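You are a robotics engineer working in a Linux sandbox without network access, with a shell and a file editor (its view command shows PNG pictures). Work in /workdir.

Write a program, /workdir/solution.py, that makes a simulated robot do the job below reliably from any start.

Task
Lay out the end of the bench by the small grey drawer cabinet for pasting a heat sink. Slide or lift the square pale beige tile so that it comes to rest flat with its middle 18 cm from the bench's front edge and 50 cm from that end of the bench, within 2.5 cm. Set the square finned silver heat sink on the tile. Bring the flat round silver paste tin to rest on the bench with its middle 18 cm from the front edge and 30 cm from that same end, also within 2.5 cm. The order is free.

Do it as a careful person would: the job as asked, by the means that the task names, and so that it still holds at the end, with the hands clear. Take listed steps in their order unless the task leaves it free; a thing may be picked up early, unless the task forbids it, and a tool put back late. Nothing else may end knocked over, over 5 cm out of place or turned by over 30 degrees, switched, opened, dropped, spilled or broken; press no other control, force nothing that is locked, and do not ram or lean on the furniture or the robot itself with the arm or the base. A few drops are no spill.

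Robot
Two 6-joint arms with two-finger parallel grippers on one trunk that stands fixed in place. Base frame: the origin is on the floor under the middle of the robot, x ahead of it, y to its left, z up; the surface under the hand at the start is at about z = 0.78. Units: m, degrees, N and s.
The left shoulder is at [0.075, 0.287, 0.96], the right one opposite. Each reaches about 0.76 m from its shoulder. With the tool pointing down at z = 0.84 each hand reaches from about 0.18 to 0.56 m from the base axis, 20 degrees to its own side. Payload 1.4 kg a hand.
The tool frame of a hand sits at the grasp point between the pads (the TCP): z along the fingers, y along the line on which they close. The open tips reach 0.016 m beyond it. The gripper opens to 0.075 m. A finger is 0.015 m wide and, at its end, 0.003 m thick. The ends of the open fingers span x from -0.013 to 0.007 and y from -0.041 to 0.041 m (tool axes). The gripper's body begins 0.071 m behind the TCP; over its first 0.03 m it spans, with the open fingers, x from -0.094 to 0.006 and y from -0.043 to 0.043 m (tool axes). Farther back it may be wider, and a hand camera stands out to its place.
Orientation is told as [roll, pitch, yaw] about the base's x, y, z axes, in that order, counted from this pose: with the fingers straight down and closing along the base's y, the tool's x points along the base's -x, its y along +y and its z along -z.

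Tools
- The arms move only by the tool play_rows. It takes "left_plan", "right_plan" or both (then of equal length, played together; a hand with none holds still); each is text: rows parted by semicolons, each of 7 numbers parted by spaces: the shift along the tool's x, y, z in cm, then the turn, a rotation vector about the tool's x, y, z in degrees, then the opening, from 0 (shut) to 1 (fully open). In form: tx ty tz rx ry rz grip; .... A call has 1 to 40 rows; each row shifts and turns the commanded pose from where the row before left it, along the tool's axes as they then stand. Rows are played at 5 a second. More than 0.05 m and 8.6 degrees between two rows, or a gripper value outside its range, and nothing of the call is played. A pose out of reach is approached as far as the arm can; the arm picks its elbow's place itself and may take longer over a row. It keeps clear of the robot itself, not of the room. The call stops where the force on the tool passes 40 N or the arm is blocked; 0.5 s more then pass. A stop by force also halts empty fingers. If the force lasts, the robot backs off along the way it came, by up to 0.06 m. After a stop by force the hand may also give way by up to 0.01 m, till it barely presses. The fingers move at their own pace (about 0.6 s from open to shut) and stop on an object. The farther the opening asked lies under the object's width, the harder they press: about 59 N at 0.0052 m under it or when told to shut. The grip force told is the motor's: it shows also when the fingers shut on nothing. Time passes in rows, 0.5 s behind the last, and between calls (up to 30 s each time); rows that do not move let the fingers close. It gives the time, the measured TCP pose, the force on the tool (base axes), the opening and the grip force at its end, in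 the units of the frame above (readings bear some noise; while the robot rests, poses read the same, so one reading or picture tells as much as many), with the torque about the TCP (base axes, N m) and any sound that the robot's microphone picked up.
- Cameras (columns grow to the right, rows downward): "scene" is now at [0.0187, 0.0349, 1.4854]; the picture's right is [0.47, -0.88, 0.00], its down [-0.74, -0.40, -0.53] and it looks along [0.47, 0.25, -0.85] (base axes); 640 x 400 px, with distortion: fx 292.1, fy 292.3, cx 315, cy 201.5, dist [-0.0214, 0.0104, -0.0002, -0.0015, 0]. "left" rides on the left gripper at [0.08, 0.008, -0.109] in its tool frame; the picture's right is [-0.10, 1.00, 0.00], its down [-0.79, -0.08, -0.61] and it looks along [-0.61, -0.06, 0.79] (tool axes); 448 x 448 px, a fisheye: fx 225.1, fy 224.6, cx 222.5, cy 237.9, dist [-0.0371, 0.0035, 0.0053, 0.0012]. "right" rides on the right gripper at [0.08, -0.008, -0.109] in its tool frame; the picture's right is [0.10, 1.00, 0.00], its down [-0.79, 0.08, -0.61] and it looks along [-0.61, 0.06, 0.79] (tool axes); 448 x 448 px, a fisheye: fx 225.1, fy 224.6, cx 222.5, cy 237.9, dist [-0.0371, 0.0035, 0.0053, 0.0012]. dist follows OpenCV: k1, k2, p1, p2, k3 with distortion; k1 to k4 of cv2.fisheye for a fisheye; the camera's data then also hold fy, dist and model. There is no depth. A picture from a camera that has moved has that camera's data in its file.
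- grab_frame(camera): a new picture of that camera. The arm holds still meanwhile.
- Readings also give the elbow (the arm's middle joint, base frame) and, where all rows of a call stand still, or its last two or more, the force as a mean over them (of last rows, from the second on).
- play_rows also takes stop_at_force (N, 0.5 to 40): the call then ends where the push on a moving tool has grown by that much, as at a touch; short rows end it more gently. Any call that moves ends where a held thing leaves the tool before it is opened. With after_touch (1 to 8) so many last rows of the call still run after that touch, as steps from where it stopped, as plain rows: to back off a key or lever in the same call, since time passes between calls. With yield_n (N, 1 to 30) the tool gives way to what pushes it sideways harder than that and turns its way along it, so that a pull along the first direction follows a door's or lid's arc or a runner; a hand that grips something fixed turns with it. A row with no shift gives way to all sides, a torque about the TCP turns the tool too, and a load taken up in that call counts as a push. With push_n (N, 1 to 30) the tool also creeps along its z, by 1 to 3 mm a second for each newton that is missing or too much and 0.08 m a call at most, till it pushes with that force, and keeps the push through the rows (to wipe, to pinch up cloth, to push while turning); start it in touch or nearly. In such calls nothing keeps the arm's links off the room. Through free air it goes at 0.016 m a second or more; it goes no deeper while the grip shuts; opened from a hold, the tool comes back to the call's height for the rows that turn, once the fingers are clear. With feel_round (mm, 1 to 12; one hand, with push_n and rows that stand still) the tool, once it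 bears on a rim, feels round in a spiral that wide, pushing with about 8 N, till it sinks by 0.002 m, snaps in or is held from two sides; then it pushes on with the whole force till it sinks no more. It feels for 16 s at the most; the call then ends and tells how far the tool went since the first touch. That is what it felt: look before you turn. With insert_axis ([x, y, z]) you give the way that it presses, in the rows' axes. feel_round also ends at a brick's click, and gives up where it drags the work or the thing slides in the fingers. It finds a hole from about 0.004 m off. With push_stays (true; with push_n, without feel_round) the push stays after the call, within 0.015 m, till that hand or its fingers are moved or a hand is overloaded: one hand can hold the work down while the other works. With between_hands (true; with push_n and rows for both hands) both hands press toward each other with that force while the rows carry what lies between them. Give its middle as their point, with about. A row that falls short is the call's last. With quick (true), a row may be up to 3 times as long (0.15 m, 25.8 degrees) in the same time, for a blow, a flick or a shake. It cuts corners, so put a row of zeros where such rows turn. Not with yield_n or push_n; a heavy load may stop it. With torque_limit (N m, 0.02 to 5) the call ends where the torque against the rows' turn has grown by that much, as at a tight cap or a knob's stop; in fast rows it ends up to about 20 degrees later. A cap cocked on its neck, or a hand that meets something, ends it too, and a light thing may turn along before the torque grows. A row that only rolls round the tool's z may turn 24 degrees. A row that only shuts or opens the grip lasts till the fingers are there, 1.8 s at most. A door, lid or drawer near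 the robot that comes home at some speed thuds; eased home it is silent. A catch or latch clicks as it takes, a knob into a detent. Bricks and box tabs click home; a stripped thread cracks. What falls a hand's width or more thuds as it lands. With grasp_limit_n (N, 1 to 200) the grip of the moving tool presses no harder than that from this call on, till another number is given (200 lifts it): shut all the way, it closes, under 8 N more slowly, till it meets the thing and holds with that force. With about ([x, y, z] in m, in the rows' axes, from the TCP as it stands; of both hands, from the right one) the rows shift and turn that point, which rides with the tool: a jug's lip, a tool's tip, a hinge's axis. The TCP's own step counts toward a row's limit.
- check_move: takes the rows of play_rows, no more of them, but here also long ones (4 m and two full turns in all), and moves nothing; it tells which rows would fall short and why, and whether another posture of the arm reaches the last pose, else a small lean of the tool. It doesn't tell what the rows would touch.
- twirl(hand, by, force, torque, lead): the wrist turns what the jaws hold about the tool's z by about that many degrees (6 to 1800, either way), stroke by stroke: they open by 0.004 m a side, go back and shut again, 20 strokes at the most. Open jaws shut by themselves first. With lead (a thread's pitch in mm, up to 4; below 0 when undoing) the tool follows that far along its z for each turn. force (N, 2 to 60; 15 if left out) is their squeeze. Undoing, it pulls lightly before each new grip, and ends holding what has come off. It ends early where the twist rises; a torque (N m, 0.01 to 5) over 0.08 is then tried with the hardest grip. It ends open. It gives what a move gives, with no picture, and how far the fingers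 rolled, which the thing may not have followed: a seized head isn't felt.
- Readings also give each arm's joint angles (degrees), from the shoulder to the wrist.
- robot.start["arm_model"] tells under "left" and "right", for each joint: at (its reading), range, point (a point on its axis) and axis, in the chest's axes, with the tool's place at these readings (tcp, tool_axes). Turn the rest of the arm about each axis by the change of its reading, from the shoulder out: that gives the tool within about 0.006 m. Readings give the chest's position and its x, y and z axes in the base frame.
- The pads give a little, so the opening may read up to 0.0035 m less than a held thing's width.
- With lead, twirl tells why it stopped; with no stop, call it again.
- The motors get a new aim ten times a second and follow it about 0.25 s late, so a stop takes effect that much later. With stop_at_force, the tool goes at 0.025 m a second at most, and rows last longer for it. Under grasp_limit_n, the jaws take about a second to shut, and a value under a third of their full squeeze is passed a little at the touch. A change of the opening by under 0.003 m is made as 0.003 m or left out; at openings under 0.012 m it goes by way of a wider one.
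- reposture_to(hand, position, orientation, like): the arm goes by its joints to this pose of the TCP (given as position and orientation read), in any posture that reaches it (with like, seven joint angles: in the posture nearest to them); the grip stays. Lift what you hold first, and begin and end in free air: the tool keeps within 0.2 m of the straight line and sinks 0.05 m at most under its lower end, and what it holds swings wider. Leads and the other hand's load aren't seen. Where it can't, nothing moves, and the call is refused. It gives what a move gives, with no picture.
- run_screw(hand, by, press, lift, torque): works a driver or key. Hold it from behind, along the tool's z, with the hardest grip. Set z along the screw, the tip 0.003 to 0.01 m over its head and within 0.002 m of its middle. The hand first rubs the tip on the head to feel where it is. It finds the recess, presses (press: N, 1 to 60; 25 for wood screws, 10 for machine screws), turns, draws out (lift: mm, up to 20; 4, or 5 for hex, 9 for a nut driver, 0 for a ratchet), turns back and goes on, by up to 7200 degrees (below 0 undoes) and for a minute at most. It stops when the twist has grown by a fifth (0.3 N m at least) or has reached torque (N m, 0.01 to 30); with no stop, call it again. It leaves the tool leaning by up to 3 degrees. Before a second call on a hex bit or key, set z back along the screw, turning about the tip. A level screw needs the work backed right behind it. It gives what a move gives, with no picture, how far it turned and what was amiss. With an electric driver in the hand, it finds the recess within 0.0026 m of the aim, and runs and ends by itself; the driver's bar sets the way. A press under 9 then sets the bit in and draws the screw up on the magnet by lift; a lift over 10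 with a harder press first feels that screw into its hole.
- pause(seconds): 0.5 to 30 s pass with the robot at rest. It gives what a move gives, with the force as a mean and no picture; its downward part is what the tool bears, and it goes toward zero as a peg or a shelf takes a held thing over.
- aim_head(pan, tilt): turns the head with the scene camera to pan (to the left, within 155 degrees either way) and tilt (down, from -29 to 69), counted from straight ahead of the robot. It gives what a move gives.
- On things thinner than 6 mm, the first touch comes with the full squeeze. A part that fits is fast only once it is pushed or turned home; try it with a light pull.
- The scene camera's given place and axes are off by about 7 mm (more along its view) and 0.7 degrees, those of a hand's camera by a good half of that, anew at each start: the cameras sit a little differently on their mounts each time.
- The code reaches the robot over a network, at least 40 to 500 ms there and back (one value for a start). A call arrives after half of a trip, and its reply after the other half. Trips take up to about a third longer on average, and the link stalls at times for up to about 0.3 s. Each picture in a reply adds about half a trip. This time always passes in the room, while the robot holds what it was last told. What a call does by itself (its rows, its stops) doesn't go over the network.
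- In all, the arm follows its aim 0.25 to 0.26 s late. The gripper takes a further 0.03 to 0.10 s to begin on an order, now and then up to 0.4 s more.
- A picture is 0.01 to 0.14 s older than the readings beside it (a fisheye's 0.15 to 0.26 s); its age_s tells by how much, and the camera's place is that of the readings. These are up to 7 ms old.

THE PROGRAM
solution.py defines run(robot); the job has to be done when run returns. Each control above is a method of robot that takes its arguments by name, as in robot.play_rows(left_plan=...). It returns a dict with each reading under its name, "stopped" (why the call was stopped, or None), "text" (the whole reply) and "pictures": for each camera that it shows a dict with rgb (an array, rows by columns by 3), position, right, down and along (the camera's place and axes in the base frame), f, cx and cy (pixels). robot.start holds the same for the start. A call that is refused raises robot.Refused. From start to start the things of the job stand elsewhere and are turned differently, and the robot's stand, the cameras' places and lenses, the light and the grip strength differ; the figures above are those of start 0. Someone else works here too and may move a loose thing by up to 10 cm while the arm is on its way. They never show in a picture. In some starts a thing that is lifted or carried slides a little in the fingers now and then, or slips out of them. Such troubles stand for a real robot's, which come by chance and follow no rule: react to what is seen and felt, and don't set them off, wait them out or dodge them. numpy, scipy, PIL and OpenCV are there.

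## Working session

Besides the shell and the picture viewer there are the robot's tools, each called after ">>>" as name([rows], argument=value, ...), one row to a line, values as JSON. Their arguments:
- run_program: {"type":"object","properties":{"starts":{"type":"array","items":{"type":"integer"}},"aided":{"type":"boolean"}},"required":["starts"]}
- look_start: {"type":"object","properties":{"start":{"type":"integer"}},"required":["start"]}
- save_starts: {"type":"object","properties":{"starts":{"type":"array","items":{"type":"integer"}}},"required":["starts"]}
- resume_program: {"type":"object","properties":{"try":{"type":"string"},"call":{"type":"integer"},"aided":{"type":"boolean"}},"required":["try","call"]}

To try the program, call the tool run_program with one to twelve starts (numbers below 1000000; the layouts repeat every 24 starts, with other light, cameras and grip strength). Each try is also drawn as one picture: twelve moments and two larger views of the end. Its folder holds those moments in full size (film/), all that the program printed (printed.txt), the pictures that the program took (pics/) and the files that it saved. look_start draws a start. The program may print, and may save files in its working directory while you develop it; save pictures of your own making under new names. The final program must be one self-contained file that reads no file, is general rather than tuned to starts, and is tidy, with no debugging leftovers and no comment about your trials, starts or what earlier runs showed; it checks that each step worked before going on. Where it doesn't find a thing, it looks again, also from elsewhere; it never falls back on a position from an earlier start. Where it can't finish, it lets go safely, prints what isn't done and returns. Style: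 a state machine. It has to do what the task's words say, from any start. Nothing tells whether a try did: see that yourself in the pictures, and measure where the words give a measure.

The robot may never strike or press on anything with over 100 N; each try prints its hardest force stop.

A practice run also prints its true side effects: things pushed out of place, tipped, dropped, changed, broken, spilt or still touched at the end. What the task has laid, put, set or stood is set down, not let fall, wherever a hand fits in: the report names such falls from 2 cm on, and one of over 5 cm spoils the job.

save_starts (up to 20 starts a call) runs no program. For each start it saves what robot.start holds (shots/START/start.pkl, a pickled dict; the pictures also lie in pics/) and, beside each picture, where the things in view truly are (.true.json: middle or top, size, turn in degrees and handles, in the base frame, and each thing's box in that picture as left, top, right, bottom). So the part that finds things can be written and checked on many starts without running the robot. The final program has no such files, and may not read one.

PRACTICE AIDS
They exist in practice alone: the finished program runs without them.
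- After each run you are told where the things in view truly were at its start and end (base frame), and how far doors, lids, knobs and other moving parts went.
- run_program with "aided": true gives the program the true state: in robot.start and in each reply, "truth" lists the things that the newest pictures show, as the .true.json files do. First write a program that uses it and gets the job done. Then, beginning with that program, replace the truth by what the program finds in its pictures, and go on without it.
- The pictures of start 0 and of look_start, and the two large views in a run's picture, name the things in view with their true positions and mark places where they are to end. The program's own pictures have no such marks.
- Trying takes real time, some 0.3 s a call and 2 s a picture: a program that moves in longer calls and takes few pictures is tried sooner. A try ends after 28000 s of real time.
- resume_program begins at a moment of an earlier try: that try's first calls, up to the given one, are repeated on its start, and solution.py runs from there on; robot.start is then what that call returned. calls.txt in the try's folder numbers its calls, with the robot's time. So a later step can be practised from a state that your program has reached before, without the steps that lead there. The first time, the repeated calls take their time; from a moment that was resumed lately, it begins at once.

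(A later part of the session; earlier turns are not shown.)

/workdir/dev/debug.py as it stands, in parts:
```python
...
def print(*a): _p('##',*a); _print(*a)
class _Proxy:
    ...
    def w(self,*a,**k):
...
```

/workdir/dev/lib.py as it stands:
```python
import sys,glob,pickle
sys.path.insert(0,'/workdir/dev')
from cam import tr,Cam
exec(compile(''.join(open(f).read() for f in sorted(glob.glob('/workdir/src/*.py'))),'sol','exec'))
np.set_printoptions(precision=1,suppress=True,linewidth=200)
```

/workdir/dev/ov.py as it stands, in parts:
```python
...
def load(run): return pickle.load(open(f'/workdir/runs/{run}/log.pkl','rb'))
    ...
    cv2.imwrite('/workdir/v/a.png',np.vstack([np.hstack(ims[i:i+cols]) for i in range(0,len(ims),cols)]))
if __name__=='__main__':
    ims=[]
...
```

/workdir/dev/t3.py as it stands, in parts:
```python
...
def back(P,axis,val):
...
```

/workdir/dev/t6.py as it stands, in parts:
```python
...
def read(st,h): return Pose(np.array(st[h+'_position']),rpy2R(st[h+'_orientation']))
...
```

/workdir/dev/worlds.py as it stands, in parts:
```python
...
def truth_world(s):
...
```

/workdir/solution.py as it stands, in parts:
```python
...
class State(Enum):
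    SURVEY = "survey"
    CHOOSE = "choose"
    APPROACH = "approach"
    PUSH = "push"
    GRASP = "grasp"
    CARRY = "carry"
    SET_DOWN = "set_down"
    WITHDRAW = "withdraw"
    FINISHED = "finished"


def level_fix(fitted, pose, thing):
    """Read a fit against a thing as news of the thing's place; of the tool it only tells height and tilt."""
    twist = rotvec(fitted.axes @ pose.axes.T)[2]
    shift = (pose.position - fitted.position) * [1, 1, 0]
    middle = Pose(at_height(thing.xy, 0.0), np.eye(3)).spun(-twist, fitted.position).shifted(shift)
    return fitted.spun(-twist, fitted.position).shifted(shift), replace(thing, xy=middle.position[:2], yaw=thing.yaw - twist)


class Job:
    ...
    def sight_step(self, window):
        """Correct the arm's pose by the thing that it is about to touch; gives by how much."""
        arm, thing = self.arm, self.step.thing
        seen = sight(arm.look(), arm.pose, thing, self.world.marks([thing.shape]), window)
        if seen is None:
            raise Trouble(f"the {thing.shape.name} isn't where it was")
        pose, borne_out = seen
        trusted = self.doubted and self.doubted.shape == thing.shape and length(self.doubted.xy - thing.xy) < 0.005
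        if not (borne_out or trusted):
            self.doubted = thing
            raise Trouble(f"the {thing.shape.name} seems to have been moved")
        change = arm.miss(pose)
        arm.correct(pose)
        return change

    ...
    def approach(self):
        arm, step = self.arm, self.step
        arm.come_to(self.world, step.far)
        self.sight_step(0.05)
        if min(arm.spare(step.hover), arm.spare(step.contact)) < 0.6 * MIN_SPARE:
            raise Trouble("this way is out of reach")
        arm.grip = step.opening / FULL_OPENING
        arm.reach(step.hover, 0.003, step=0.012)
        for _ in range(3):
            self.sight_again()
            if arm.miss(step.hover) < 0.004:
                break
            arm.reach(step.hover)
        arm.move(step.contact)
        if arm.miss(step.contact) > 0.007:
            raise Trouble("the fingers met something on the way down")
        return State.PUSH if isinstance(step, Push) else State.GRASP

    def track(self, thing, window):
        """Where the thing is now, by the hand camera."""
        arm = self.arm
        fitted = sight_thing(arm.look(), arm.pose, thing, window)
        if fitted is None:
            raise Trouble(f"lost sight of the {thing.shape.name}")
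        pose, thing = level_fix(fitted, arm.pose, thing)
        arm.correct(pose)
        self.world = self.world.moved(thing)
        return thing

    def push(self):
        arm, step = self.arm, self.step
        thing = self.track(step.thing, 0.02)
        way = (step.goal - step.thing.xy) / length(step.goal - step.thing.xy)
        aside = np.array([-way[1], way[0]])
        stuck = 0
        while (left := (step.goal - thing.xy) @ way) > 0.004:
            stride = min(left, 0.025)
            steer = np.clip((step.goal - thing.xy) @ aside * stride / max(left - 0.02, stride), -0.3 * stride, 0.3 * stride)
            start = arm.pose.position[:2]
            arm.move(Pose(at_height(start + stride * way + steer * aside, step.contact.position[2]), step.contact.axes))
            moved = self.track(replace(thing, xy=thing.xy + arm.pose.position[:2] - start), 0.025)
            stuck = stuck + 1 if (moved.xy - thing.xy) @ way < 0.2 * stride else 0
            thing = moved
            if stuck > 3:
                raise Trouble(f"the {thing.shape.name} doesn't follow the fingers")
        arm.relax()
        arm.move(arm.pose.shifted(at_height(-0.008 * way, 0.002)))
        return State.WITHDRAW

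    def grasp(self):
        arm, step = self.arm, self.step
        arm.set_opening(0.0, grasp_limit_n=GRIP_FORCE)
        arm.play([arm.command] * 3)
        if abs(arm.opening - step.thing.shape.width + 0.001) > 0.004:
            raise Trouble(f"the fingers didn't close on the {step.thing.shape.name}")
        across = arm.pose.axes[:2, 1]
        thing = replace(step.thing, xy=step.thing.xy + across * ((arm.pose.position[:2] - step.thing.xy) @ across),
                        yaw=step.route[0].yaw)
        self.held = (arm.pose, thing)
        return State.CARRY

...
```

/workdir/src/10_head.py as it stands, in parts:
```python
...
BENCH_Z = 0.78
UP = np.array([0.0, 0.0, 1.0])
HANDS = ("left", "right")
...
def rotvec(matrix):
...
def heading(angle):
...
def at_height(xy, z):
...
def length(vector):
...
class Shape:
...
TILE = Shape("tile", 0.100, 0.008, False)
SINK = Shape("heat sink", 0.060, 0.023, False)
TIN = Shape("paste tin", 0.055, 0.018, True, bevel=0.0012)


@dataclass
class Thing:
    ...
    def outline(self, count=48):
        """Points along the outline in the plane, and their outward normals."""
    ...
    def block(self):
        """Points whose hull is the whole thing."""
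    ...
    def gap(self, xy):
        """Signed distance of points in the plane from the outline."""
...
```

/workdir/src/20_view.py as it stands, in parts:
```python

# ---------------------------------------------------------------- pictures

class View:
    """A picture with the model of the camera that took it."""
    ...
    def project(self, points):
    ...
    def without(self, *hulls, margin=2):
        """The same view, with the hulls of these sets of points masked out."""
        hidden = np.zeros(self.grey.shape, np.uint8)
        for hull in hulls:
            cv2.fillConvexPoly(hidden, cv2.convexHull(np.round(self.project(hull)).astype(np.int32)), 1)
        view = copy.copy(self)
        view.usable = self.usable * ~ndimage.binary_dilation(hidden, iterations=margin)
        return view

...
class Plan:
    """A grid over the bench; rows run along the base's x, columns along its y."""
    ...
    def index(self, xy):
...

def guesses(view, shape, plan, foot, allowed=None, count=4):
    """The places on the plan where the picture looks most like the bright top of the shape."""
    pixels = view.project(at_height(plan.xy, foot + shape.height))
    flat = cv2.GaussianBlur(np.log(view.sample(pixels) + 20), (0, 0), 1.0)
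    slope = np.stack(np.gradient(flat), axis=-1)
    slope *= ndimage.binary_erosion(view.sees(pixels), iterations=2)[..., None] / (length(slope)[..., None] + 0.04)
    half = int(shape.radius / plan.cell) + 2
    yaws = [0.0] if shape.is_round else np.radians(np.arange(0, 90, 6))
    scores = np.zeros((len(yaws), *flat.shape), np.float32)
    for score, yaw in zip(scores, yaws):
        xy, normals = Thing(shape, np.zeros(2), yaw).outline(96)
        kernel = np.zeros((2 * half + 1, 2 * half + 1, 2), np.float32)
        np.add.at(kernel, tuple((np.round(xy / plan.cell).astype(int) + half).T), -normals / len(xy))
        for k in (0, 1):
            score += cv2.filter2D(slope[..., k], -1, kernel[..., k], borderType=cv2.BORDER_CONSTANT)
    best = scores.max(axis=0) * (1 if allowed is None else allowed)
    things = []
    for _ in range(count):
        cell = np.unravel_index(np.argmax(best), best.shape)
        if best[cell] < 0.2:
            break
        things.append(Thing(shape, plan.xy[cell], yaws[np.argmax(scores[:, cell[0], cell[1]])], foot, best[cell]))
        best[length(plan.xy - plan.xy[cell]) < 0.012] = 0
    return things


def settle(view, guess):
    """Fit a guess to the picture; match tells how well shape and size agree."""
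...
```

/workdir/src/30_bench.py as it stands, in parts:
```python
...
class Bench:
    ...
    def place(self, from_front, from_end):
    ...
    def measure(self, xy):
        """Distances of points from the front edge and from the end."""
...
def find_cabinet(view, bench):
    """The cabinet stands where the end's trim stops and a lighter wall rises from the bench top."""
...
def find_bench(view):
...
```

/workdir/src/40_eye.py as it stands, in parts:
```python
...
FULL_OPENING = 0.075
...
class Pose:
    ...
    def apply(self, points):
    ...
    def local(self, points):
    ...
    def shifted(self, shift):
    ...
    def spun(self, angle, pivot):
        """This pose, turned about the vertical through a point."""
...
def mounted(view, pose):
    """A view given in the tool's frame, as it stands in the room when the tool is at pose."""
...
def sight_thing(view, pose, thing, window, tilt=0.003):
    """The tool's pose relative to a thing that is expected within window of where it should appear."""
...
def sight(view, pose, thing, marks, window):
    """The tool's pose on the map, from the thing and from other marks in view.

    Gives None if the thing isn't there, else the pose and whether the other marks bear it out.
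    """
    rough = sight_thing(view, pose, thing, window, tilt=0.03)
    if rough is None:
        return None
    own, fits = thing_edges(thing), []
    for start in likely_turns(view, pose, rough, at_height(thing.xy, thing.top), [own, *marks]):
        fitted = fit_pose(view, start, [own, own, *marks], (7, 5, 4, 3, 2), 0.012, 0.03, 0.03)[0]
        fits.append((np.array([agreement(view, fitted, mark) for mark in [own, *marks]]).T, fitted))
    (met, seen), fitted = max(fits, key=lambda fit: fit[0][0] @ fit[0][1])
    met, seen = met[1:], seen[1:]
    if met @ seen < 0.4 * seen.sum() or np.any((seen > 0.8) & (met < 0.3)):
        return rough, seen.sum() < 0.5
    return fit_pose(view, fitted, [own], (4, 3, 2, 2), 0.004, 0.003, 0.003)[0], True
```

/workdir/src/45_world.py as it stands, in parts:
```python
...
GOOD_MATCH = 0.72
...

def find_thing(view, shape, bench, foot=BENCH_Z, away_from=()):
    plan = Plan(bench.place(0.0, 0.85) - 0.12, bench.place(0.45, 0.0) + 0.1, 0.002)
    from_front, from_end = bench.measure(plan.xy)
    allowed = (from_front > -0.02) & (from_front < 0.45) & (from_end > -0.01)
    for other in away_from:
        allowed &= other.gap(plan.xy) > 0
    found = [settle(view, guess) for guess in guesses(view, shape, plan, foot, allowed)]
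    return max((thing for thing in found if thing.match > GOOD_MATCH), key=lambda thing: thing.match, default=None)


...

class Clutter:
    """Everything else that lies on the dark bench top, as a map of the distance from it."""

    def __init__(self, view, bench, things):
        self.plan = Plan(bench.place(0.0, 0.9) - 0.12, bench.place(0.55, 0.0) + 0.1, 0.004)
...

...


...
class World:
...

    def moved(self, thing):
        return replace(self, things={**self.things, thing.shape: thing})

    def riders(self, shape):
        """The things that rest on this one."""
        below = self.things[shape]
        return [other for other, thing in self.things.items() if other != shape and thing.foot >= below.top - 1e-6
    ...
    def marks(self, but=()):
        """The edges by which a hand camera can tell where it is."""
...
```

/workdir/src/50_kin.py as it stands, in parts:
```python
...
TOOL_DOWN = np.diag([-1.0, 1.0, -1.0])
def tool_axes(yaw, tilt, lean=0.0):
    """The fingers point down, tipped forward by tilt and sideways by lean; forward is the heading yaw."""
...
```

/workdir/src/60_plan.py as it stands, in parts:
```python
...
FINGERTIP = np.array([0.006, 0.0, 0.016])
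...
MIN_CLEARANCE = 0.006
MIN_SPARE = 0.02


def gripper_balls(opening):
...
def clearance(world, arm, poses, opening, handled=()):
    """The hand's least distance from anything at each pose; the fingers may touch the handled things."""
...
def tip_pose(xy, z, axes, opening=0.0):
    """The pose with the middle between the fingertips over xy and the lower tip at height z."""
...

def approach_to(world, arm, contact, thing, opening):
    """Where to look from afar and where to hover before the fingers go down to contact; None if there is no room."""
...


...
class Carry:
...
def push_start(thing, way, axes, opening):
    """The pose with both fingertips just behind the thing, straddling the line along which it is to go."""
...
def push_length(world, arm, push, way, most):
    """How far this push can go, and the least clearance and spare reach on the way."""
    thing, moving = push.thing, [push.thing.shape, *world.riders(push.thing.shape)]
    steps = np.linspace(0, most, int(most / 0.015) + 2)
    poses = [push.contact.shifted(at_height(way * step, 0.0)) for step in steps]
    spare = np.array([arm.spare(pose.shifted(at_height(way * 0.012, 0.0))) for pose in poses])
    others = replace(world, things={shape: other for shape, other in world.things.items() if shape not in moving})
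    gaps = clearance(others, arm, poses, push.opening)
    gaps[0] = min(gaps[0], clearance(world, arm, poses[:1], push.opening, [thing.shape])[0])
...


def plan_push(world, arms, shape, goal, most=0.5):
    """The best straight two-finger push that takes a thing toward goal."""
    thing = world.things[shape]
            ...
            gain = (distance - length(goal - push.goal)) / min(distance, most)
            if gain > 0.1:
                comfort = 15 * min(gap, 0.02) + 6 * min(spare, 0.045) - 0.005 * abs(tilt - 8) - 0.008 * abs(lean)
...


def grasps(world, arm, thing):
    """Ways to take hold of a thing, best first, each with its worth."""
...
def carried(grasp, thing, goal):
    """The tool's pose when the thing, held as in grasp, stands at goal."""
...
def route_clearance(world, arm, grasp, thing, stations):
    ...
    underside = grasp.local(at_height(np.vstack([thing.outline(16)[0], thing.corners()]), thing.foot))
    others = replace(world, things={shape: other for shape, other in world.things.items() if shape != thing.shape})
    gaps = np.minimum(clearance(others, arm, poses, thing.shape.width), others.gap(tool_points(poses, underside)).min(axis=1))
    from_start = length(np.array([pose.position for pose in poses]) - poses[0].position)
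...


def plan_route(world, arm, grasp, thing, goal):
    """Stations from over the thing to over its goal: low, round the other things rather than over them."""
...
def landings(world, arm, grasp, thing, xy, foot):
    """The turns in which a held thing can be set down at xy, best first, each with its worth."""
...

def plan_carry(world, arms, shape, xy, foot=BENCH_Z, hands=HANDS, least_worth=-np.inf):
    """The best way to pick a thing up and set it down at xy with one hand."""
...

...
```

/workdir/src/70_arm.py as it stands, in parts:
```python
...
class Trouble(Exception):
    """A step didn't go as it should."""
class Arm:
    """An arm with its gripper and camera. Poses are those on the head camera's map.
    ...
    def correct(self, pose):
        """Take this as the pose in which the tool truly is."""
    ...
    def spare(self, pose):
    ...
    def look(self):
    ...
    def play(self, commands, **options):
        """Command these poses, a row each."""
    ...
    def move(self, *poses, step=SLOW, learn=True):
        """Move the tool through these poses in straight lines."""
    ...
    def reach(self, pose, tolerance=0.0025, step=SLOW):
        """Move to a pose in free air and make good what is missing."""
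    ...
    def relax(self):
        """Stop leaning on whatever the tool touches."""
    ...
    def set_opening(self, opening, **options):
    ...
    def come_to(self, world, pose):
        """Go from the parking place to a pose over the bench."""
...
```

```bash
cd /workdir; python3 - <<'E'
p='src/45_world.py'; s=open(p).read()
a=s.index('def find_thing('); b=s.index('class Clutter')
s=s[:a]+'''def candidates(view, shape, bench):
    """Where the shape may be lying on the bench, the likeliest first."""
    plan = Plan(bench.place(0.0, 0.85) - 0.12, bench.place(0.45, 0.0) + 0.1, 0.002)
    from_front, from_end = bench.measure(plan.xy)
    allowed = (from_front > -0.02) & (from_front < 0.45) & (from_end > -0.01)
    found = [settle(view, guess) for guess in guesses(view, shape, plan, BENCH_Z, allowed)]
    return sorted(found, key=lambda thing: -thing.match)


def sink_on(view, tile):
    """The heat sink on this tile, or None. On the bright tile only the sides that face the camera may show."""
    corners = at_height(tile.corners(), tile.top)
    view = view.without(*zip(corners, np.roll(corners, 1, axis=0)))
    plan = Plan(tile.xy - 0.13, tile.xy + 0.13, 0.002)
    found = [settle(view, guess) for guess in guesses(view, SINK, plan, tile.top, tile.gap(plan.xy) < 0, least=0.12)]
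    return max((sink for sink in found if sink.match > 0.18), key=lambda sink: sink.match, default=None)


def find_things(view, bench):
    things = {}
    for shape in (SINK, TIN):
        things.update({shape: thing for thing in candidates(view, shape, bench)[:1] if thing.match > GOOD_MATCH})
    for tile in candidates(view, TILE, bench):
        on_bench = SINK in things and tile.gap(things[SINK].xy) > 0
        rider = None if on_bench or tile.match < 0.4 else sink_on(view, tile)
        if rider:
            tile = settle(view.without(rider.block()), tile)
        if tile.match > (0.55 if rider else GOOD_MATCH):
            return {**things, TILE: tile, **({SINK: rider} if rider else {})}
    return things


'''+s[b:]
s=s.replace('''    def moved(self, thing):
        return replace(self, things={**self.things, thing.shape: thing})
''','''    def moved(self, thing):
        return replace(self, things={**self.things, thing.shape: thing})

    def without(self, *shapes):
        return replace(self, things={shape: thing for shape, thing in self.things.items() if shape not in shapes})
''')
open(p,'w').write(s)
p='src/20_view.py'; s=open(p).read()
s=s.replace("def guesses(view, shape, plan, foot, allowed=None, count=4):","def guesses(view, shape, plan, foot, allowed, count=4, least=0.2):").replace("best = scores.max(axis=0) * (1 if allowed is None else allowed)","best = scores.max(axis=0) * allowed").replace("if best[cell] < 0.2:","if best[cell] < least:")
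s=s.replace("cv2.convexHull(np.round(self.project(hull)).astype(np.int32))","cv2.convexHull(np.round(self.project(hull)).astype(np.int32))")
open(p,'w').write(s)
p='src/60_plan.py'; s=open(p).read()
s=s.replace('''    thing, moving = push.thing, [push.thing.shape, *world.riders(push.thing.shape)]
''','''    thing, others = push.thing, world.without(push.thing.shape)
''').replace('''    others = replace(world, things={shape: other for shape, other in world.things.items() if shape not in moving})
''','').replace('''    others = replace(world, things={shape: other for shape, other in world.things.items() if shape != thing.shape})
''','''    others = world.without(thing.shape)
''')
s=s.replace('''def plan_push(world, arms, shape, goal, most=0.5):
    """The best straight two-finger push that takes a thing toward goal."""''','''def plan_push(world, arms, shape, goal, most=0.5, least_gain=0.1):
    """The best straight two-finger push, no longer than most, that takes a thing toward goal."""''').replace("if gain > 0.1:","if gain > least_gain:")
a=s.index('def plan_carry(')
s=s[:a]+'''def plan_carry(world, arms, shape, xy, foot=BENCH_Z):
    """The best way to pick a thing up and set it down at xy with one hand."""
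    thing = world.things[shape]
    options = []
    for hand in HANDS:
        tilts = set()
        for worth, grasp, skew in grasps(world, arms[hand], thing):
            tilt = round(grasp.axes[2, 2], 2)
            if tilt not in tilts:
                tilts.add(tilt)
                squared = replace(thing, yaw=thing.yaw + skew)
                options += [(worth + extra, hand, grasp, squared, goal)
                            for extra, goal in landings(world, arms[hand], grasp, squared, xy, foot)[:6:3]]
    for _, hand, grasp, squared, goal in sorted(options, key=lambda option: -option[0])[:8]:
        approach = approach_to(world, arms[hand], grasp, thing, FULL_OPENING)
        route = approach and plan_route(world, arms[hand], grasp, squared, goal)
        if route:
            return Carry(hand, thing, goal, grasp, *approach, route)
    return None


def carries_aside(world, arms, shape, keep_clear=()):
    """Ways to carry a thing to a free spot where it is easy to take again, away from the points in keep_clear."""
    if not any(grasps(world, arm, world.things[shape]) for arm in arms.values()):
        return
    grid = world.bench.place(*np.meshgrid(np.arange(0.08, 0.25, 0.03), np.arange(0.08, 0.72, 0.03))).reshape(-1, 2)
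    room = world.gap(at_height(grid, BENCH_Z), [shape])
    for xy in keep_clear:
        room = np.minimum(room, length(grid - xy) - TILE.radius)
    spots = grid[(room > shape.radius + 0.035) & (length(grid - world.things[shape].xy) > 0.05)]
    for spot in spots[np.argsort(length(spots - IN_EASY_REACH))][:16:2]:
        carry = plan_carry(world, arms, shape, spot)
        if carry:
            yield carry


def plan_delivery(world, arms, shape, xy, foot):
    """Carry a thing to xy; where no one hand reaches both places, carry it to where the other can take over."""
    if world.without(shape, *[TILE] * (foot > BENCH_Z)).gap(at_height(xy, BENCH_Z)) < shape.radius + 0.005:
        return None
    relays = (carry for carry in carries_aside(world, arms, shape)
              if plan_carry(world.moved(carry.goal), arms, shape, xy, foot))
    return plan_carry(world, arms, shape, xy, foot) or next(relays, None)


def goal_of(world, shape):
    """Where a thing belongs: its middle and the height of what it is to rest on."""
    if shape == SINK:
        return world.things[TILE].xy, world.things[TILE].top
    return world.bench.place(*GOALS[shape]), BENCH_Z


def plan_direct(world, arms, shape):
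    """A step that takes a thing all or most of the way to where it belongs."""
    xy, foot = goal_of(world, shape)
    if shape != TILE:
        return plan_delivery(world, arms, shape, xy, foot)
    return None if world.riders(TILE) else plan_push(world, arms, TILE, xy, least_gain=0.7)


def plans(world, arms, misplaced):
    """Steps that bring the job on, the most useful first; None stands for one that can't be done."""
    ready = [shape for shape in misplaced if shape != SINK or (TILE in world.things and TILE not in misplaced)]
    lane = []
    if TILE in misplaced:
        lane = list(np.linspace(world.things[TILE].xy, goal_of(world, TILE)[0], 9))
    tin_goal = goal_of(world, TIN)[0]
    for shape in ready:
        if shape != TIN or all(length(tin_goal - xy) > TILE.radius + TIN.radius + 0.02 for xy in lane):
            yield plan_direct(world, arms, shape)
    for shape, other in itertools.product(ready, (SINK, TIN)):
        if other != shape and other in world.things and plan_direct(world.without(other), arms, shape):
            yield next(carries_aside(world, arms, other, lane + [tin_goal] * (shape == TIN)), None)
    for shape in misplaced:
        if not world.riders(shape) and world.things[shape].foot == BENCH_Z:
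            toward = goal_of(world, TIN if shape == SINK else shape)[0]
            yield plan_push(world, arms, shape, toward, most=0.5 if shape == TILE else 0.06)
'''
s=s.replace('''MIN_SPARE = 0.02
''','''MIN_SPARE = 0.02
IN_EASY_REACH = (0.42, 0.0)
''')
open(p,'w').write(s)
p='src/10_head.py'; s=open(p).read()
s=s.replace('''TIN = Shape("paste tin", 0.055, 0.018, True, bevel=0.0012)
''','''TIN = Shape("paste tin", 0.055, 0.018, True, bevel=0.0012)
SHAPES = (TILE, SINK, TIN)
GOALS = {TILE: (0.18, 0.50), TIN: (0.18, 0.30)}  # from the bench's front edge and from its end
''')
open(p,'w').write(s)
E
cat > src/80_job.py <<'E'


# ---------------------------------------------------------------- the job

AIMED_AT = {TILE: 0.008, SINK: 0.012, TIN: 0.008}
GOOD_ENOUGH = {TILE: 0.016, SINK: 0.020, TIN: 0.018}
HEAD_POSES = ((5, 60), (25, 62), (-12, 55), (8, 46), (5, 68))
LOOKOUTS = (("left", 0.10, 0.12), ("left", 0.10, 0.32), ("right", 0.10, 0.45), ("right", 0.10, 0.65))
GRIP_FORCE = 30
MOST_STEPS = 30
MOST_TROUBLES = 20


class State(Enum):
    SURVEY = "survey"
    SEARCH = "search"
    CHOOSE = "choose"
    APPROACH = "approach"
    PUSH = "push"
    GRASP = "grasp"
    CARRY = "carry"
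    SET_DOWN = "set_down"
    WITHDRAW = "withdraw"
    WRAP_UP = "wrap_up"
    FINISHED = "finished"


def level_fix(fitted, pose, thing):
    """Read a fit against a thing as news of the thing's place; of the tool it only tells height and tilt."""
    twist = rotvec(fitted.axes @ pose.axes.T)[2]
    shift = (pose.position - fitted.position) * [1, 1, 0]
    middle = Pose(at_height(thing.xy, 0.0), np.eye(3)).spun(-twist, fitted.position).shifted(shift)
    return (fitted.spun(-twist, fitted.position).shifted(shift),
            replace(thing, xy=middle.position[:2], yaw=thing.yaw - twist))


class Job:
    """The state machine. Each state is a method that gives the next state, or raises Trouble."""

    def __init__(self, robot):
        self.robot = robot
        self.arms = {hand: Arm(robot, hand) for hand in HANDS}
        self.arm = self.arms["left"]
        self.scene = None
        self.world = None
        self.step = None
        self.held = None
        self.doubts = []
        self.steps = 0
        self.touch_ups = dict.fromkeys(SHAPES, 0)

    def run(self):
        state, troubles = State.SURVEY, 0
        while state != State.FINISHED:
            try:
                state = getattr(self, state.value)()
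            except Trouble as trouble:
                print(f"Trouble in {state.value}: {trouble}")
                troubles += 1
                state = State.WITHDRAW if troubles < MOST_TROUBLES else State.WRAP_UP

    # ---- finding out how things stand

    def park(self):
        for self.arm in self.arms.values():
            self.arm.park(self.world)

    def survey(self):
        """Map the bench with the head camera, from other angles too if something is missing."""
        self.park()
        best = None
        for pan, tilt in HEAD_POSES:
            self.robot.aim_head(pan=pan, tilt=tilt)
            view = View(self.robot.grab_frame(camera="scene")["pictures"]["scene"])
            world = map_bench(view)
            if world and (best is None or len(world.things) > len(best.things)):
                self.scene, best = view, world
                if len(best.things) == len(SHAPES):
                    break
        self.world = best
        if best is None:
            return State.WRAP_UP
        return State.CHOOSE if len(best.things) == len(SHAPES) else State.SEARCH

    def search(self):
        """Look from above with the hand cameras for what the head camera doesn't show."""
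        bench, things = self.world.bench, self.world.things
        for hand, from_front, from_end in LOOKOUTS:
            self.arm = arm = self.arms[hand]
            lookout = tip_pose(bench.place(from_front, from_end), BENCH_Z + 0.13, TOOL_DOWN)
            if arm.spare(lookout) < MIN_SPARE or clearance(self.world, arm, [lookout], FULL_OPENING)[0] < 0.03:
                continue
            arm.come_to(self.world, lookout)
            view = arm.look()
            for shape, thing in things.items():
                pose, borne_out = sight(view, arm.pose, thing, self.world.marks([shape]), 0.05)
                if borne_out:
                    arm.correct(pose)
                    break
            things = {**find_things(mounted(view, arm.pose), bench), **things}
            arm.park(self.world)
            if len(things) == len(SHAPES):
                break
        self.world = World(bench, things, Clutter(self.scene, bench, things))
        return State.CHOOSE

    def miss(self, shape):
        """How far a thing is from where it belongs; infinite if that isn't known."""
        if self.world is None or not {shape, TILE if shape == SINK else shape} <= self.world.things.keys():
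            return np.inf
        return length(self.world.things[shape].xy - goal_of(self.world, shape)[0])

    def allowance(self, shape):
        """How far off a thing may stay: little at first, more after each touch-up or once it bears a load."""
        if self.world.riders(shape):
            return GOOD_ENOUGH[shape]
        return min(AIMED_AT[shape] + 0.003 * self.touch_ups[shape], GOOD_ENOUGH[shape])

    def choose(self):
        misplaced = [shape for shape in SHAPES if shape in self.world.things and self.miss(shape) > self.allowance(shape)]
        if not misplaced or self.steps >= MOST_STEPS:
            return State.WRAP_UP
        self.steps += 1
        near = [shape for shape in misplaced if self.miss(shape) < GOOD_ENOUGH[shape]]
        self.step = next(filter(None, plans(self.world, self.arms, misplaced)), None)
        for shape in near:
            self.touch_ups[shape] += self.step is None or self.step.thing.shape == shape
        if self.step is None:
            return State.CHOOSE if near else State.WRAP_UP
        self.arm = self.arms[self.step.hand]
        return State.APPROACH

    def is_new_doubt(self, thing):
        """Note that a thing seems to have been moved; False if the head camera has found it unmoved after such a doubt."""
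        if any(old.shape == thing.shape and length(old.xy - thing.xy) < 0.005 for old in self.doubts):
            return False
        self.doubts.append(thing)
        return True

    # ---- getting to a thing

    def approach(self):
        """Bring the fingers down beside the thing, correcting the arm's pose by its camera on the way."""
        arm, step, thing = self.arm, self.step, self.step.thing
        arm.come_to(self.world, step.far)
        pose, borne_out = sight(arm.look(), arm.pose, thing, self.world.marks([thing.shape]), 0.05)
        if pose is None:
            self.world.shun(step)
            raise Trouble(f"the {thing.shape.name} isn't where it was")
        if not borne_out and self.is_new_doubt(thing):
            raise Trouble(f"the {thing.shape.name} seems to have been moved")
        arm.correct(pose)
        if min(arm.spare(step.hover), arm.spare(step.contact)) < 0.6 * MIN_SPARE:
            raise Trouble("this way is out of reach")
        arm.grip = step.opening / FULL_OPENING
        arm.reach(step.hover, 0.003, step=0.012)
        for _ in range(3):
            pose = sight_thing(arm.look(), arm.pose, thing, 0.02)
            if pose is not None and arm.miss(pose) < 0.01:
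                arm.correct(pose)
            elif self.is_new_doubt(thing):
                raise Trouble(f"the {thing.shape.name} seems to have been moved")
            if arm.miss(step.hover) < 0.004:
                break
            arm.reach(step.hover)
        arm.move(step.contact)
        if arm.miss(step.contact) > 0.007:
            raise Trouble("the fingers met something on the way down")
        return State.PUSH if isinstance(step, Push) else State.GRASP

    # ---- sliding

    def track(self, thing, window):
        """Where the thing is now, by the hand camera."""
        arm = self.arm
        fitted = sight_thing(arm.look(), arm.pose, thing, window)
        if fitted is None:
            raise Trouble(f"lost sight of the {thing.shape.name}")
        pose, thing = level_fix(fitted, arm.pose, thing)
        arm.correct(pose)
        self.world = self.world.moved(thing)
        return thing

    def push(self):
        """Push in short strides, steering by where the thing is seen after each."""
        arm, step = self.arm, self.step
        thing = self.track(step.thing, 0.02)
        way = (step.goal - step.thing.xy) / length(step.goal - step.thing.xy)
        aside = np.array([-way[1], way[0]])
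        stuck = 0
        while (left := (step.goal - thing.xy) @ way) > 0.003:
            stride = min(left, 0.025)
            steer = np.clip((step.goal - thing.xy) @ aside / max(left - 0.02, stride), -0.3, 0.3)
            start = arm.pose.position[:2]
            end = at_height(start + stride * (way + steer * aside), step.contact.position[2])
            arm.move(Pose(end, step.contact.axes))
            moved = self.track(replace(thing, xy=thing.xy + arm.pose.position[:2] - start), 0.025)
            stuck = stuck + stride if (moved.xy - thing.xy) @ way < 0.2 * stride else 0
            thing = moved
            if stuck > 0.03:
                raise Trouble(f"the {thing.shape.name} doesn't follow the fingers")
        arm.relax()
        arm.move(arm.pose.shifted(at_height(-0.008 * way, 0.002)))
        return State.WITHDRAW

    # ---- lifting

    def holds(self, shape):
        return abs(self.arm.opening - shape.width + 0.001) < 0.004

    def grasp(self):
        arm, step = self.arm, self.step
        arm.set_opening(0.0, grasp_limit_n=GRIP_FORCE)
        arm.play([arm.command] * 3)
        if not self.holds(step.thing.shape):
            raise Trouble(f"the fingers didn't close on the {step.thing.shape.name}")
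        across = arm.pose.axes[:2, 1]
        middle = step.thing.xy + across * ((arm.pose.position[:2] - step.thing.xy) @ across)
        self.held = arm.pose, replace(step.thing, xy=middle, yaw=step.route[0].yaw)
        return State.CARRY

    def bear_to(self, station):
        self.arm.reach(carried(*self.held, station), 0.004, step=0.012)
        if not self.holds(station.shape):
            raise Trouble(f"the {station.shape.name} has slipped")

    def sight_tile(self):
        """Correct the pose of the loaded hand by the tile; False if the tile isn't seen."""
        grasp, thing = self.held
        view = self.arm.look().without(grasp.local(thing.block()), margin=6)
        pose = sight_thing(view, self.arm.pose, self.world.things[TILE], 0.04)
        if pose is not None:
            self.arm.correct(pose)
        return pose is not None

    def carry(self):
        """Carry the thing low over the bench; if it is to go on the tile and the tile has gone, take it back."""
        step, onto_tile, tile_seen = self.step, self.step.goal.foot > BENCH_Z, False
        for station in step.route:
            self.bear_to(station)
            if onto_tile and length(station.xy - step.goal.xy) < 0.14:
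                tile_seen |= self.sight_tile()
        if onto_tile and not tile_seen and self.is_new_doubt(self.world.things[TILE]):
            print("The tile seems to have been moved")
            step.route, step.goal = step.route[::-1], self.held[1]
            return State.CARRY
        if onto_tile:
            self.bear_to(step.route[-1])
        return State.SET_DOWN

    def lower(self, pose):
        """Take the held thing down to pose, and on till it is borne."""
        arm = self.arm
        for depth in np.arange(0.004, 0.03, 0.005):
            arm.move(pose.shifted(-UP * depth), step=0.004, learn=False)
            if arm.pose.position[2] > pose.position[2] - depth + 0.004:
                break

    def set_down(self):
        self.lower(carried(*self.held, self.step.goal))
        self.held = None
        self.world = self.world.moved(self.step.goal)
        return State.WITHDRAW

    # ---- letting go

    def withdraw(self):
        """Set down what is still held, let go, and lift the fingers clear."""
        arm, held, self.held = self.arm, self.held, None
        if held and self.holds(held[1].shape):
            self.lower(arm.pose)
        arm.relax()
        if arm.grip == 0:
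            arm.set_opening(FULL_OPENING)
        rise = BENCH_Z + 0.05 - arm.pose.apply(FINGERTIP)[2]
        if rise > 0:
            arm.move(arm.pose.shifted(UP * rise))
        return State.SURVEY

    def wrap_up(self):
        try:
            if not self.arm.parked:
                self.withdraw()
            self.park()
        except Trouble as trouble:
            print(f"Not done: the hands aren't parked ({trouble})")
        for shape in SHAPES:
            if self.miss(shape) == np.inf:
                print(f"Not done: the {shape.name} or its place wasn't found")
            elif self.miss(shape) > GOOD_ENOUGH[shape]:
                print(f"Not done: the {shape.name} is {100 * self.miss(shape):.1f} cm from its place")
        return State.FINISHED


def run(robot):
    Job(robot).run()
E
sed -i '/self.world.shun(step)/d' src/80_job.py
python3 - <<'E'
p='/workdir/src/45_world.py'; s=open(p).read()
s+='''

def map_bench(view):
    """The world as a picture of the head camera shows it; None if the bench's end or the cabinet isn't found."""
    bench = find_bench(view)
    if bench is None:
        return None
    things = find_things(view, bench)
    bench.cabinet = find_cabinet(view.without(*(thing.block() for thing in things.values())), bench)
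    return bench.cabinet and World(bench, things, Clutter(view, bench, things))
'''
open(p,'w').write(s)
p='/workdir/src/40_eye.py'; s=open(p).read()
s=s.replace('''    Gives None if the thing isn't there, else the pose and whether the other marks bear it out.''','''    Gives the pose (None if the thing isn't there) and whether the other marks bear it out.''').replace('''    if rough is None:
        return None
    own''','''    if rough is None:
        return None, False
    own''')
open(p,'w').write(s)
E
cd dev; cat > t17.py <<'E'
from ov import *
import time
for run in sys.argv[1:]:
    st,log=load(run)
    for i,r in enumerate(log):
        if r['cam']!='scene': continue
        v=View(r['pic']); t0=time.time(); w=map_bench(v); T=tr(r) if r['truth'] else {}
        out=[]
        for k,sh in (('tile',TILE),('sink',SINK),('tin',TIN)):
            t=w.things.get(sh)
            out.append('%s %s'%(k,'NONE' if t is None else '%s f%d m%.2f'%(((t.xy-T[k]['centre'][:2])*1e3).round() if k in T else '',round((t.foot-BENCH_Z)*1e3),t.match)))
        print(run,i,*out,'%.1fs'%(time.time()-t0))
E
python3 t17.py 012_start27 012_start28
```

```text
012_start27 0 tile [ -7. -11.] f0 m1.00 sink [-8. -7.] f0 m1.00 tin [-5. -8.] f0 m1.00 1.1s
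012_start27 2 tile [ -7. -11.] f0 m1.00 sink [-8. -7.] f0 m1.00 tin [-5. -8.] f0 m1.00 1.0s
012_start27 17 tile [ -2. -14.] f0 m0.99 sink [-8. -7.] f0 m1.00 tin [-5. -8.] f0 m1.00 1.0s
012_start27 26 tile [ -2. -14.] f0 m0.99 sink [-8. -7.] f0 m1.00 tin [-5. -8.] f0 m1.00 1.0s
012_start27 33 tile [ -2. -14.] f0 m0.99 sink [-8. -7.] f0 m1.00 tin [ -4. -10.] f0 m1.00 1.0s
012_start27 41 tile [ -3. -14.] f0 m0.77 sink [ -4. -13.] f8 m0.45 tin [ -4. -10.] f0 m1.00 1.1s
012_start28 0 tile [7. 8.] f0 m1.00 sink [ 7. 10.] f0 m1.00 tin [ 9. 10.] f0 m1.00 1.0s
012_start28 10 tile [7. 8.] f0 m1.00 sink [ 7. 10.] f0 m1.00 tin [ 9. 10.] f0 m1.00 1.0s
012_start28 16 tile [7. 8.] f0 m1.00 sink [ 7. 10.] f0 m1.00 tin [8. 9.] f0 m1.00 1.0s
012_start28 23 tile [7. 8.] f0 m0.77 sink [ 6. 10.] f8 m0.46 tin [8. 9.] f0 m1.00 1.0s
012_start28 30 tile [7. 8.] f0 m0.79 sink [6. 9.] f8 m0.46 tin [8. 9.] f0 m1.00 1.1s
```

```bash
cd /workdir/dev; nproc; cat > t18.py <<'E'
from worlds import *
import time, multiprocessing as mp
def perturb(w,rng,sh):
    for _ in range(100):
        t=w.things[sh]; n=replace(t,xy=t.xy+rng.uniform(.04,.1)*heading(rng.uniform(0,7)),yaw=t.yaw+rng.normal(0,.3))
        pts=at_height(np.vstack([n.outline()[0],n.corners()]),BENCH_Z+.002)
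        if w.gap(pts,[sh]).min()>.004 and min(m.min() for m in w.bench.measure(pts))>0.003: return w.moved(n)
    return w
def sim(k):
    s=k%24; w,L=truth_world(s); rng=np.random.default_rng(k); seq=[]; t0=time.time()
    when=-1 if k<24 else (0 if k%5 else 1); sh=SHAPES[rng.integers(3)] if when==0 else TILE
    for n in range(10):
        if n==when: w=perturb(w,rng,sh); seq.append('(%s>%s)'%(sh.name[-4:],np.round(w.bench.measure(w.things[sh].xy),2).tolist()))
        mis=[x for x in SHAPES if length(w.things[x].xy-goal_of(w,x)[0])>.01]
        if not mis: return k,True,seq,time.time()-t0
        j=next(filter(None,plans(w,L,mis)),None)
        if j is None: seq.append('STUCK '+str({x.name[-4:]:np.round(w.bench.measure(t.xy),3).tolist() for x,t in w.things.items()})); break
        g=replace(j.thing,xy=j.goal) if isinstance(j,Push) else j.goal
        e=Rotation.from_matrix(j.contact.axes@TOOL_DOWN).as_euler('yxz',degrees=True)
        at=length(g.xy-goal_of(w,g.shape)[0])<.01
        seq.append('%s:%s%s t%.0f%s%s'%(type(j).__name__[0],j.thing.shape.name[-4:],j.hand[0].upper(),-e[0],'' if isinstance(j,Push) else ' h%.0f'%((j.route[0].foot-j.thing.foot)*1e3),'' if at else str(np.round(w.bench.measure(g.xy),2).tolist())))
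        w=w.moved(g)
    return k,False,seq,time.time()-t0
if __name__=='__main__':
    a,b=int(sys.argv[1]),int(sys.argv[2]); mn=int(sys.argv[3]) if len(sys.argv)>3 else 0
    with mp.Pool() as p: R=p.map(sim,range(a,b),1)
    for k,ok,seq,t in R:
        if not ok or len(seq)>=mn: print(k,'' if ok else 'FAIL',' '.join(seq),'%.0fs'%t)
    print(sum(r[1] for r in R),'of',len(R))
E
export OMP_NUM_THREADS=1; time python3 t18.py 0 24
```

```text
2
0 FAIL P:tileR t32 C:sinkL t44 h13 STUCK {'tile': [0.18, 0.5], 'sink': [0.18, 0.5], ' tin': [0.332, 0.199]} 1s
1  P:tileR t8 C:sinkR t35 h13 C: tinL t20 h13 1s
2  P:tileR t24 C:sinkL t44 h13 C: tinL t30 h13 1s
3  P:tileR t8 C:sinkL t35 h13 C: tinL t10 h13 1s
4  P:tileR t24 C:sinkL t44 h13 C: tinL t20 h13 1s
5  P:tileR t16 C:sinkL t40 h13 C: tinL t20 h13 1s
6  P:tileR t-0 C:sinkL t44 h13 C: tinL t30 h13 1s
7  P:tileR t24 C:sinkL t44 h13 C: tinL t30 h13 1s
8  P:tileR t8 C:sinkL t35 h13[0.08, 0.32] C:sinkR t20 h13 C: tinL t40 h13 2s
9  P:tileR t8 C:sinkL t44 h13 C: tinL t44 h13 1s
10  P:tileR t32 C:sinkL t44 h13 C: tinL t30 h13 1s
11  P:tileR t8 C:sinkL t44 h13 C: tinL t40 h13 1s
12  P:tileR t8 C:sinkR t40 h13 C: tinL t20 h13 1s
13  P:tileR t24 C:sinkL t44 h13 C: tinL t30 h13 1s
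14  P:tileR t16 C:sinkL t44 h13 C: tinL t30 h13 1s
15  P:tileR t8 C:sinkL t44 h13 C: tinL t20 h13 1s
16  P:tileR t16 C:sinkL t44 h13 C: tinL t44 h13 1s
17  P:tileR t40[0.13, 0.47] P:tileR t8 C:sinkL t40 h13[0.08, 0.32] C:sinkR t20 h13 C: tinL t44 h13 2s
18  P:tileR t-0 C:sinkL t44 h13 C: tinL t35 h13 1s
19  P:tileR t32 C:sinkL t44 h13 C: tinL t20 h13 1s
20  P:tileR t-0 C:sinkL t44 h13 C: tinL t30 h13 1s
21  P:tileR t32 C:sinkL t44 h13 C: tinL t44 h13 1s
22  P:tileR t24 C:sinkL t44 h13 C: tinL t20 h13 1s
23  P:tileR t24 C:sinkL t44 h13 C: tinL t40 h13 1s
23 of 24
real	0m13.192s
user	0m25.268s
sys	0m0.470s
```

```bash
cd /workdir/dev; cat > t19.py <<'E'
from worlds import *
w,L=truth_world(0); print(w.bench.corner,{k.name:(t.xy*1e3,np.array(w.bench.measure(t.xy))*1e3) for k,t in w.things.items()})
w=w.moved(replace(w.things[TILE],xy=goal_of(w,TILE)[0])); w=w.moved(replace(w.things[SINK],xy=goal_of(w,SINK)[0],foot=.788))
t=w.things[TIN]
res=[]
for h in HANDS:
  for yaw,tilt,lean,short in itertools.product(range(-120,121,10),(0,10,20,30,35,40,44),(0,8,-8),(0.005,0.012)):
    ax=tool_axes(*np.radians([yaw,tilt,lean])); p=tip_pose(t.xy-short*heading(np.radians(yaw)),BENCH_Z+.005,ax,0.075)
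    sp=L[h].spare(p)
    if sp>0: res.append((min(clearance(w,L[h],[p],.075,[TIN])[0]*1e3,sp*1e3/2),sp*1e3,h,yaw,tilt,lean,short))
for r in sorted(res)[::-1][:8]: print('grasp',r)
res=[]
for h in HANDS:
  for course,pulls,tilt,lean,op in itertools.product(range(-180,180,15),(0,1),(0,8,16,24,32,40),(0,8,-8,16,-16,24,-24),(0.0275,0.015)):
    c=np.radians(course); ax=tool_axes(c+np.pi*pulls,*np.radians([tilt,lean])); 
    if L[h].spare(tip_pose(t.xy,.785,ax))<-0.03: continue
    p=push_start(t,heading(c),ax,op); sp=L[h].spare(p)
    if sp>0: res.append((round(min(clearance(w,L[h],[p],op,[TIN])[0]*1e3,sp*1e3/2),1),round(sp*1e3),h,course,pulls,tilt,lean,op))
for r in sorted(res)[::-1][:14]: print('push',r)
E
python3 t19.py; ls /workdir/start0/pics
```

```text
[0.3 0.3] {'tile': (array([490.,  -8.]), array([200., 318.])), 'heat sink': (array([527., 193.]), array([237., 117.])), 'paste tin': (array([622., 111.]), array([332., 199.]))}
grasp (np.float64(7.515275187317483), np.float64(15.030550374634966), 'left', 50, 44, -8, 0.012)
grasp (np.float64(6.381692883449805), np.float64(40.96443473873529), 'left', 40, 44, -8, 0.012)
grasp (np.float64(6.38011317926172), np.float64(14.28181387298988), 'left', 50, 44, -8, 0.005)
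grasp (np.float64(5.913642323975843), np.float64(11.827284647951686), 'left', 50, 40, -8, 0.012)
grasp (np.float64(5.765733465318112), np.float64(11.531466930636224), 'left', 40, 44, 0, 0.012)
grasp (np.float64(1.7138078503569059), np.float64(9.259677913730169), 'left', 30, 44, 8, 0.012)
grasp (np.float64(1.317988607315204), np.float64(34.25449914756684), 'left', 40, 40, -8, 0.012)
grasp (np.float64(1.0499891550357354), np.float64(36.845585968582505), 'left', 30, 44, 0, 0.012)
push (np.float64(36.6), 92, 'left', 45, 0, 40, -24, 0.0275)
push (np.float64(34.1), 91, 'left', 45, 0, 40, -24, 0.015)
push (np.float64(33.3), 77, 'left', 0, 0, 40, 16, 0.015)
push (np.float64(32.2), 64, 'left', 0, 0, 40, 24, 0.015)
push (np.float64(31.9), 64, 'left', 45, 0, 40, -16, 0.015)
push (np.float64(31.7), 63, 'left', 45, 0, 40, -16, 0.0275)
push (np.float64(30.2), 63, 'left', 0, 0, 40, 24, 0.0275)
push (np.float64(29.7), 124, 'left', 30, 0, 40, -24, 0.015)
push (np.float64(28.9), 99, 'left', 30, 0, 40, -16, 0.015)
push (np.float64(28.8), 124, 'left', 30, 0, 40, -24, 0.0275)
push (np.float64(28.8), 58, 'left', 15, 0, 40, 8, 0.015)
push (np.float64(28.7), 72, 'left', 30, 0, 40, -8, 0.015)
push (np.float64(27.9), 98, 'left', 30, 0, 40, -16, 0.0275)
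push (np.float64(27.9), 76, 'left', 0, 0, 40, 16, 0.0275)
000_left.json
000_left.png
000_right.json
000_right.png
000_scene.json
000_scene.png
```

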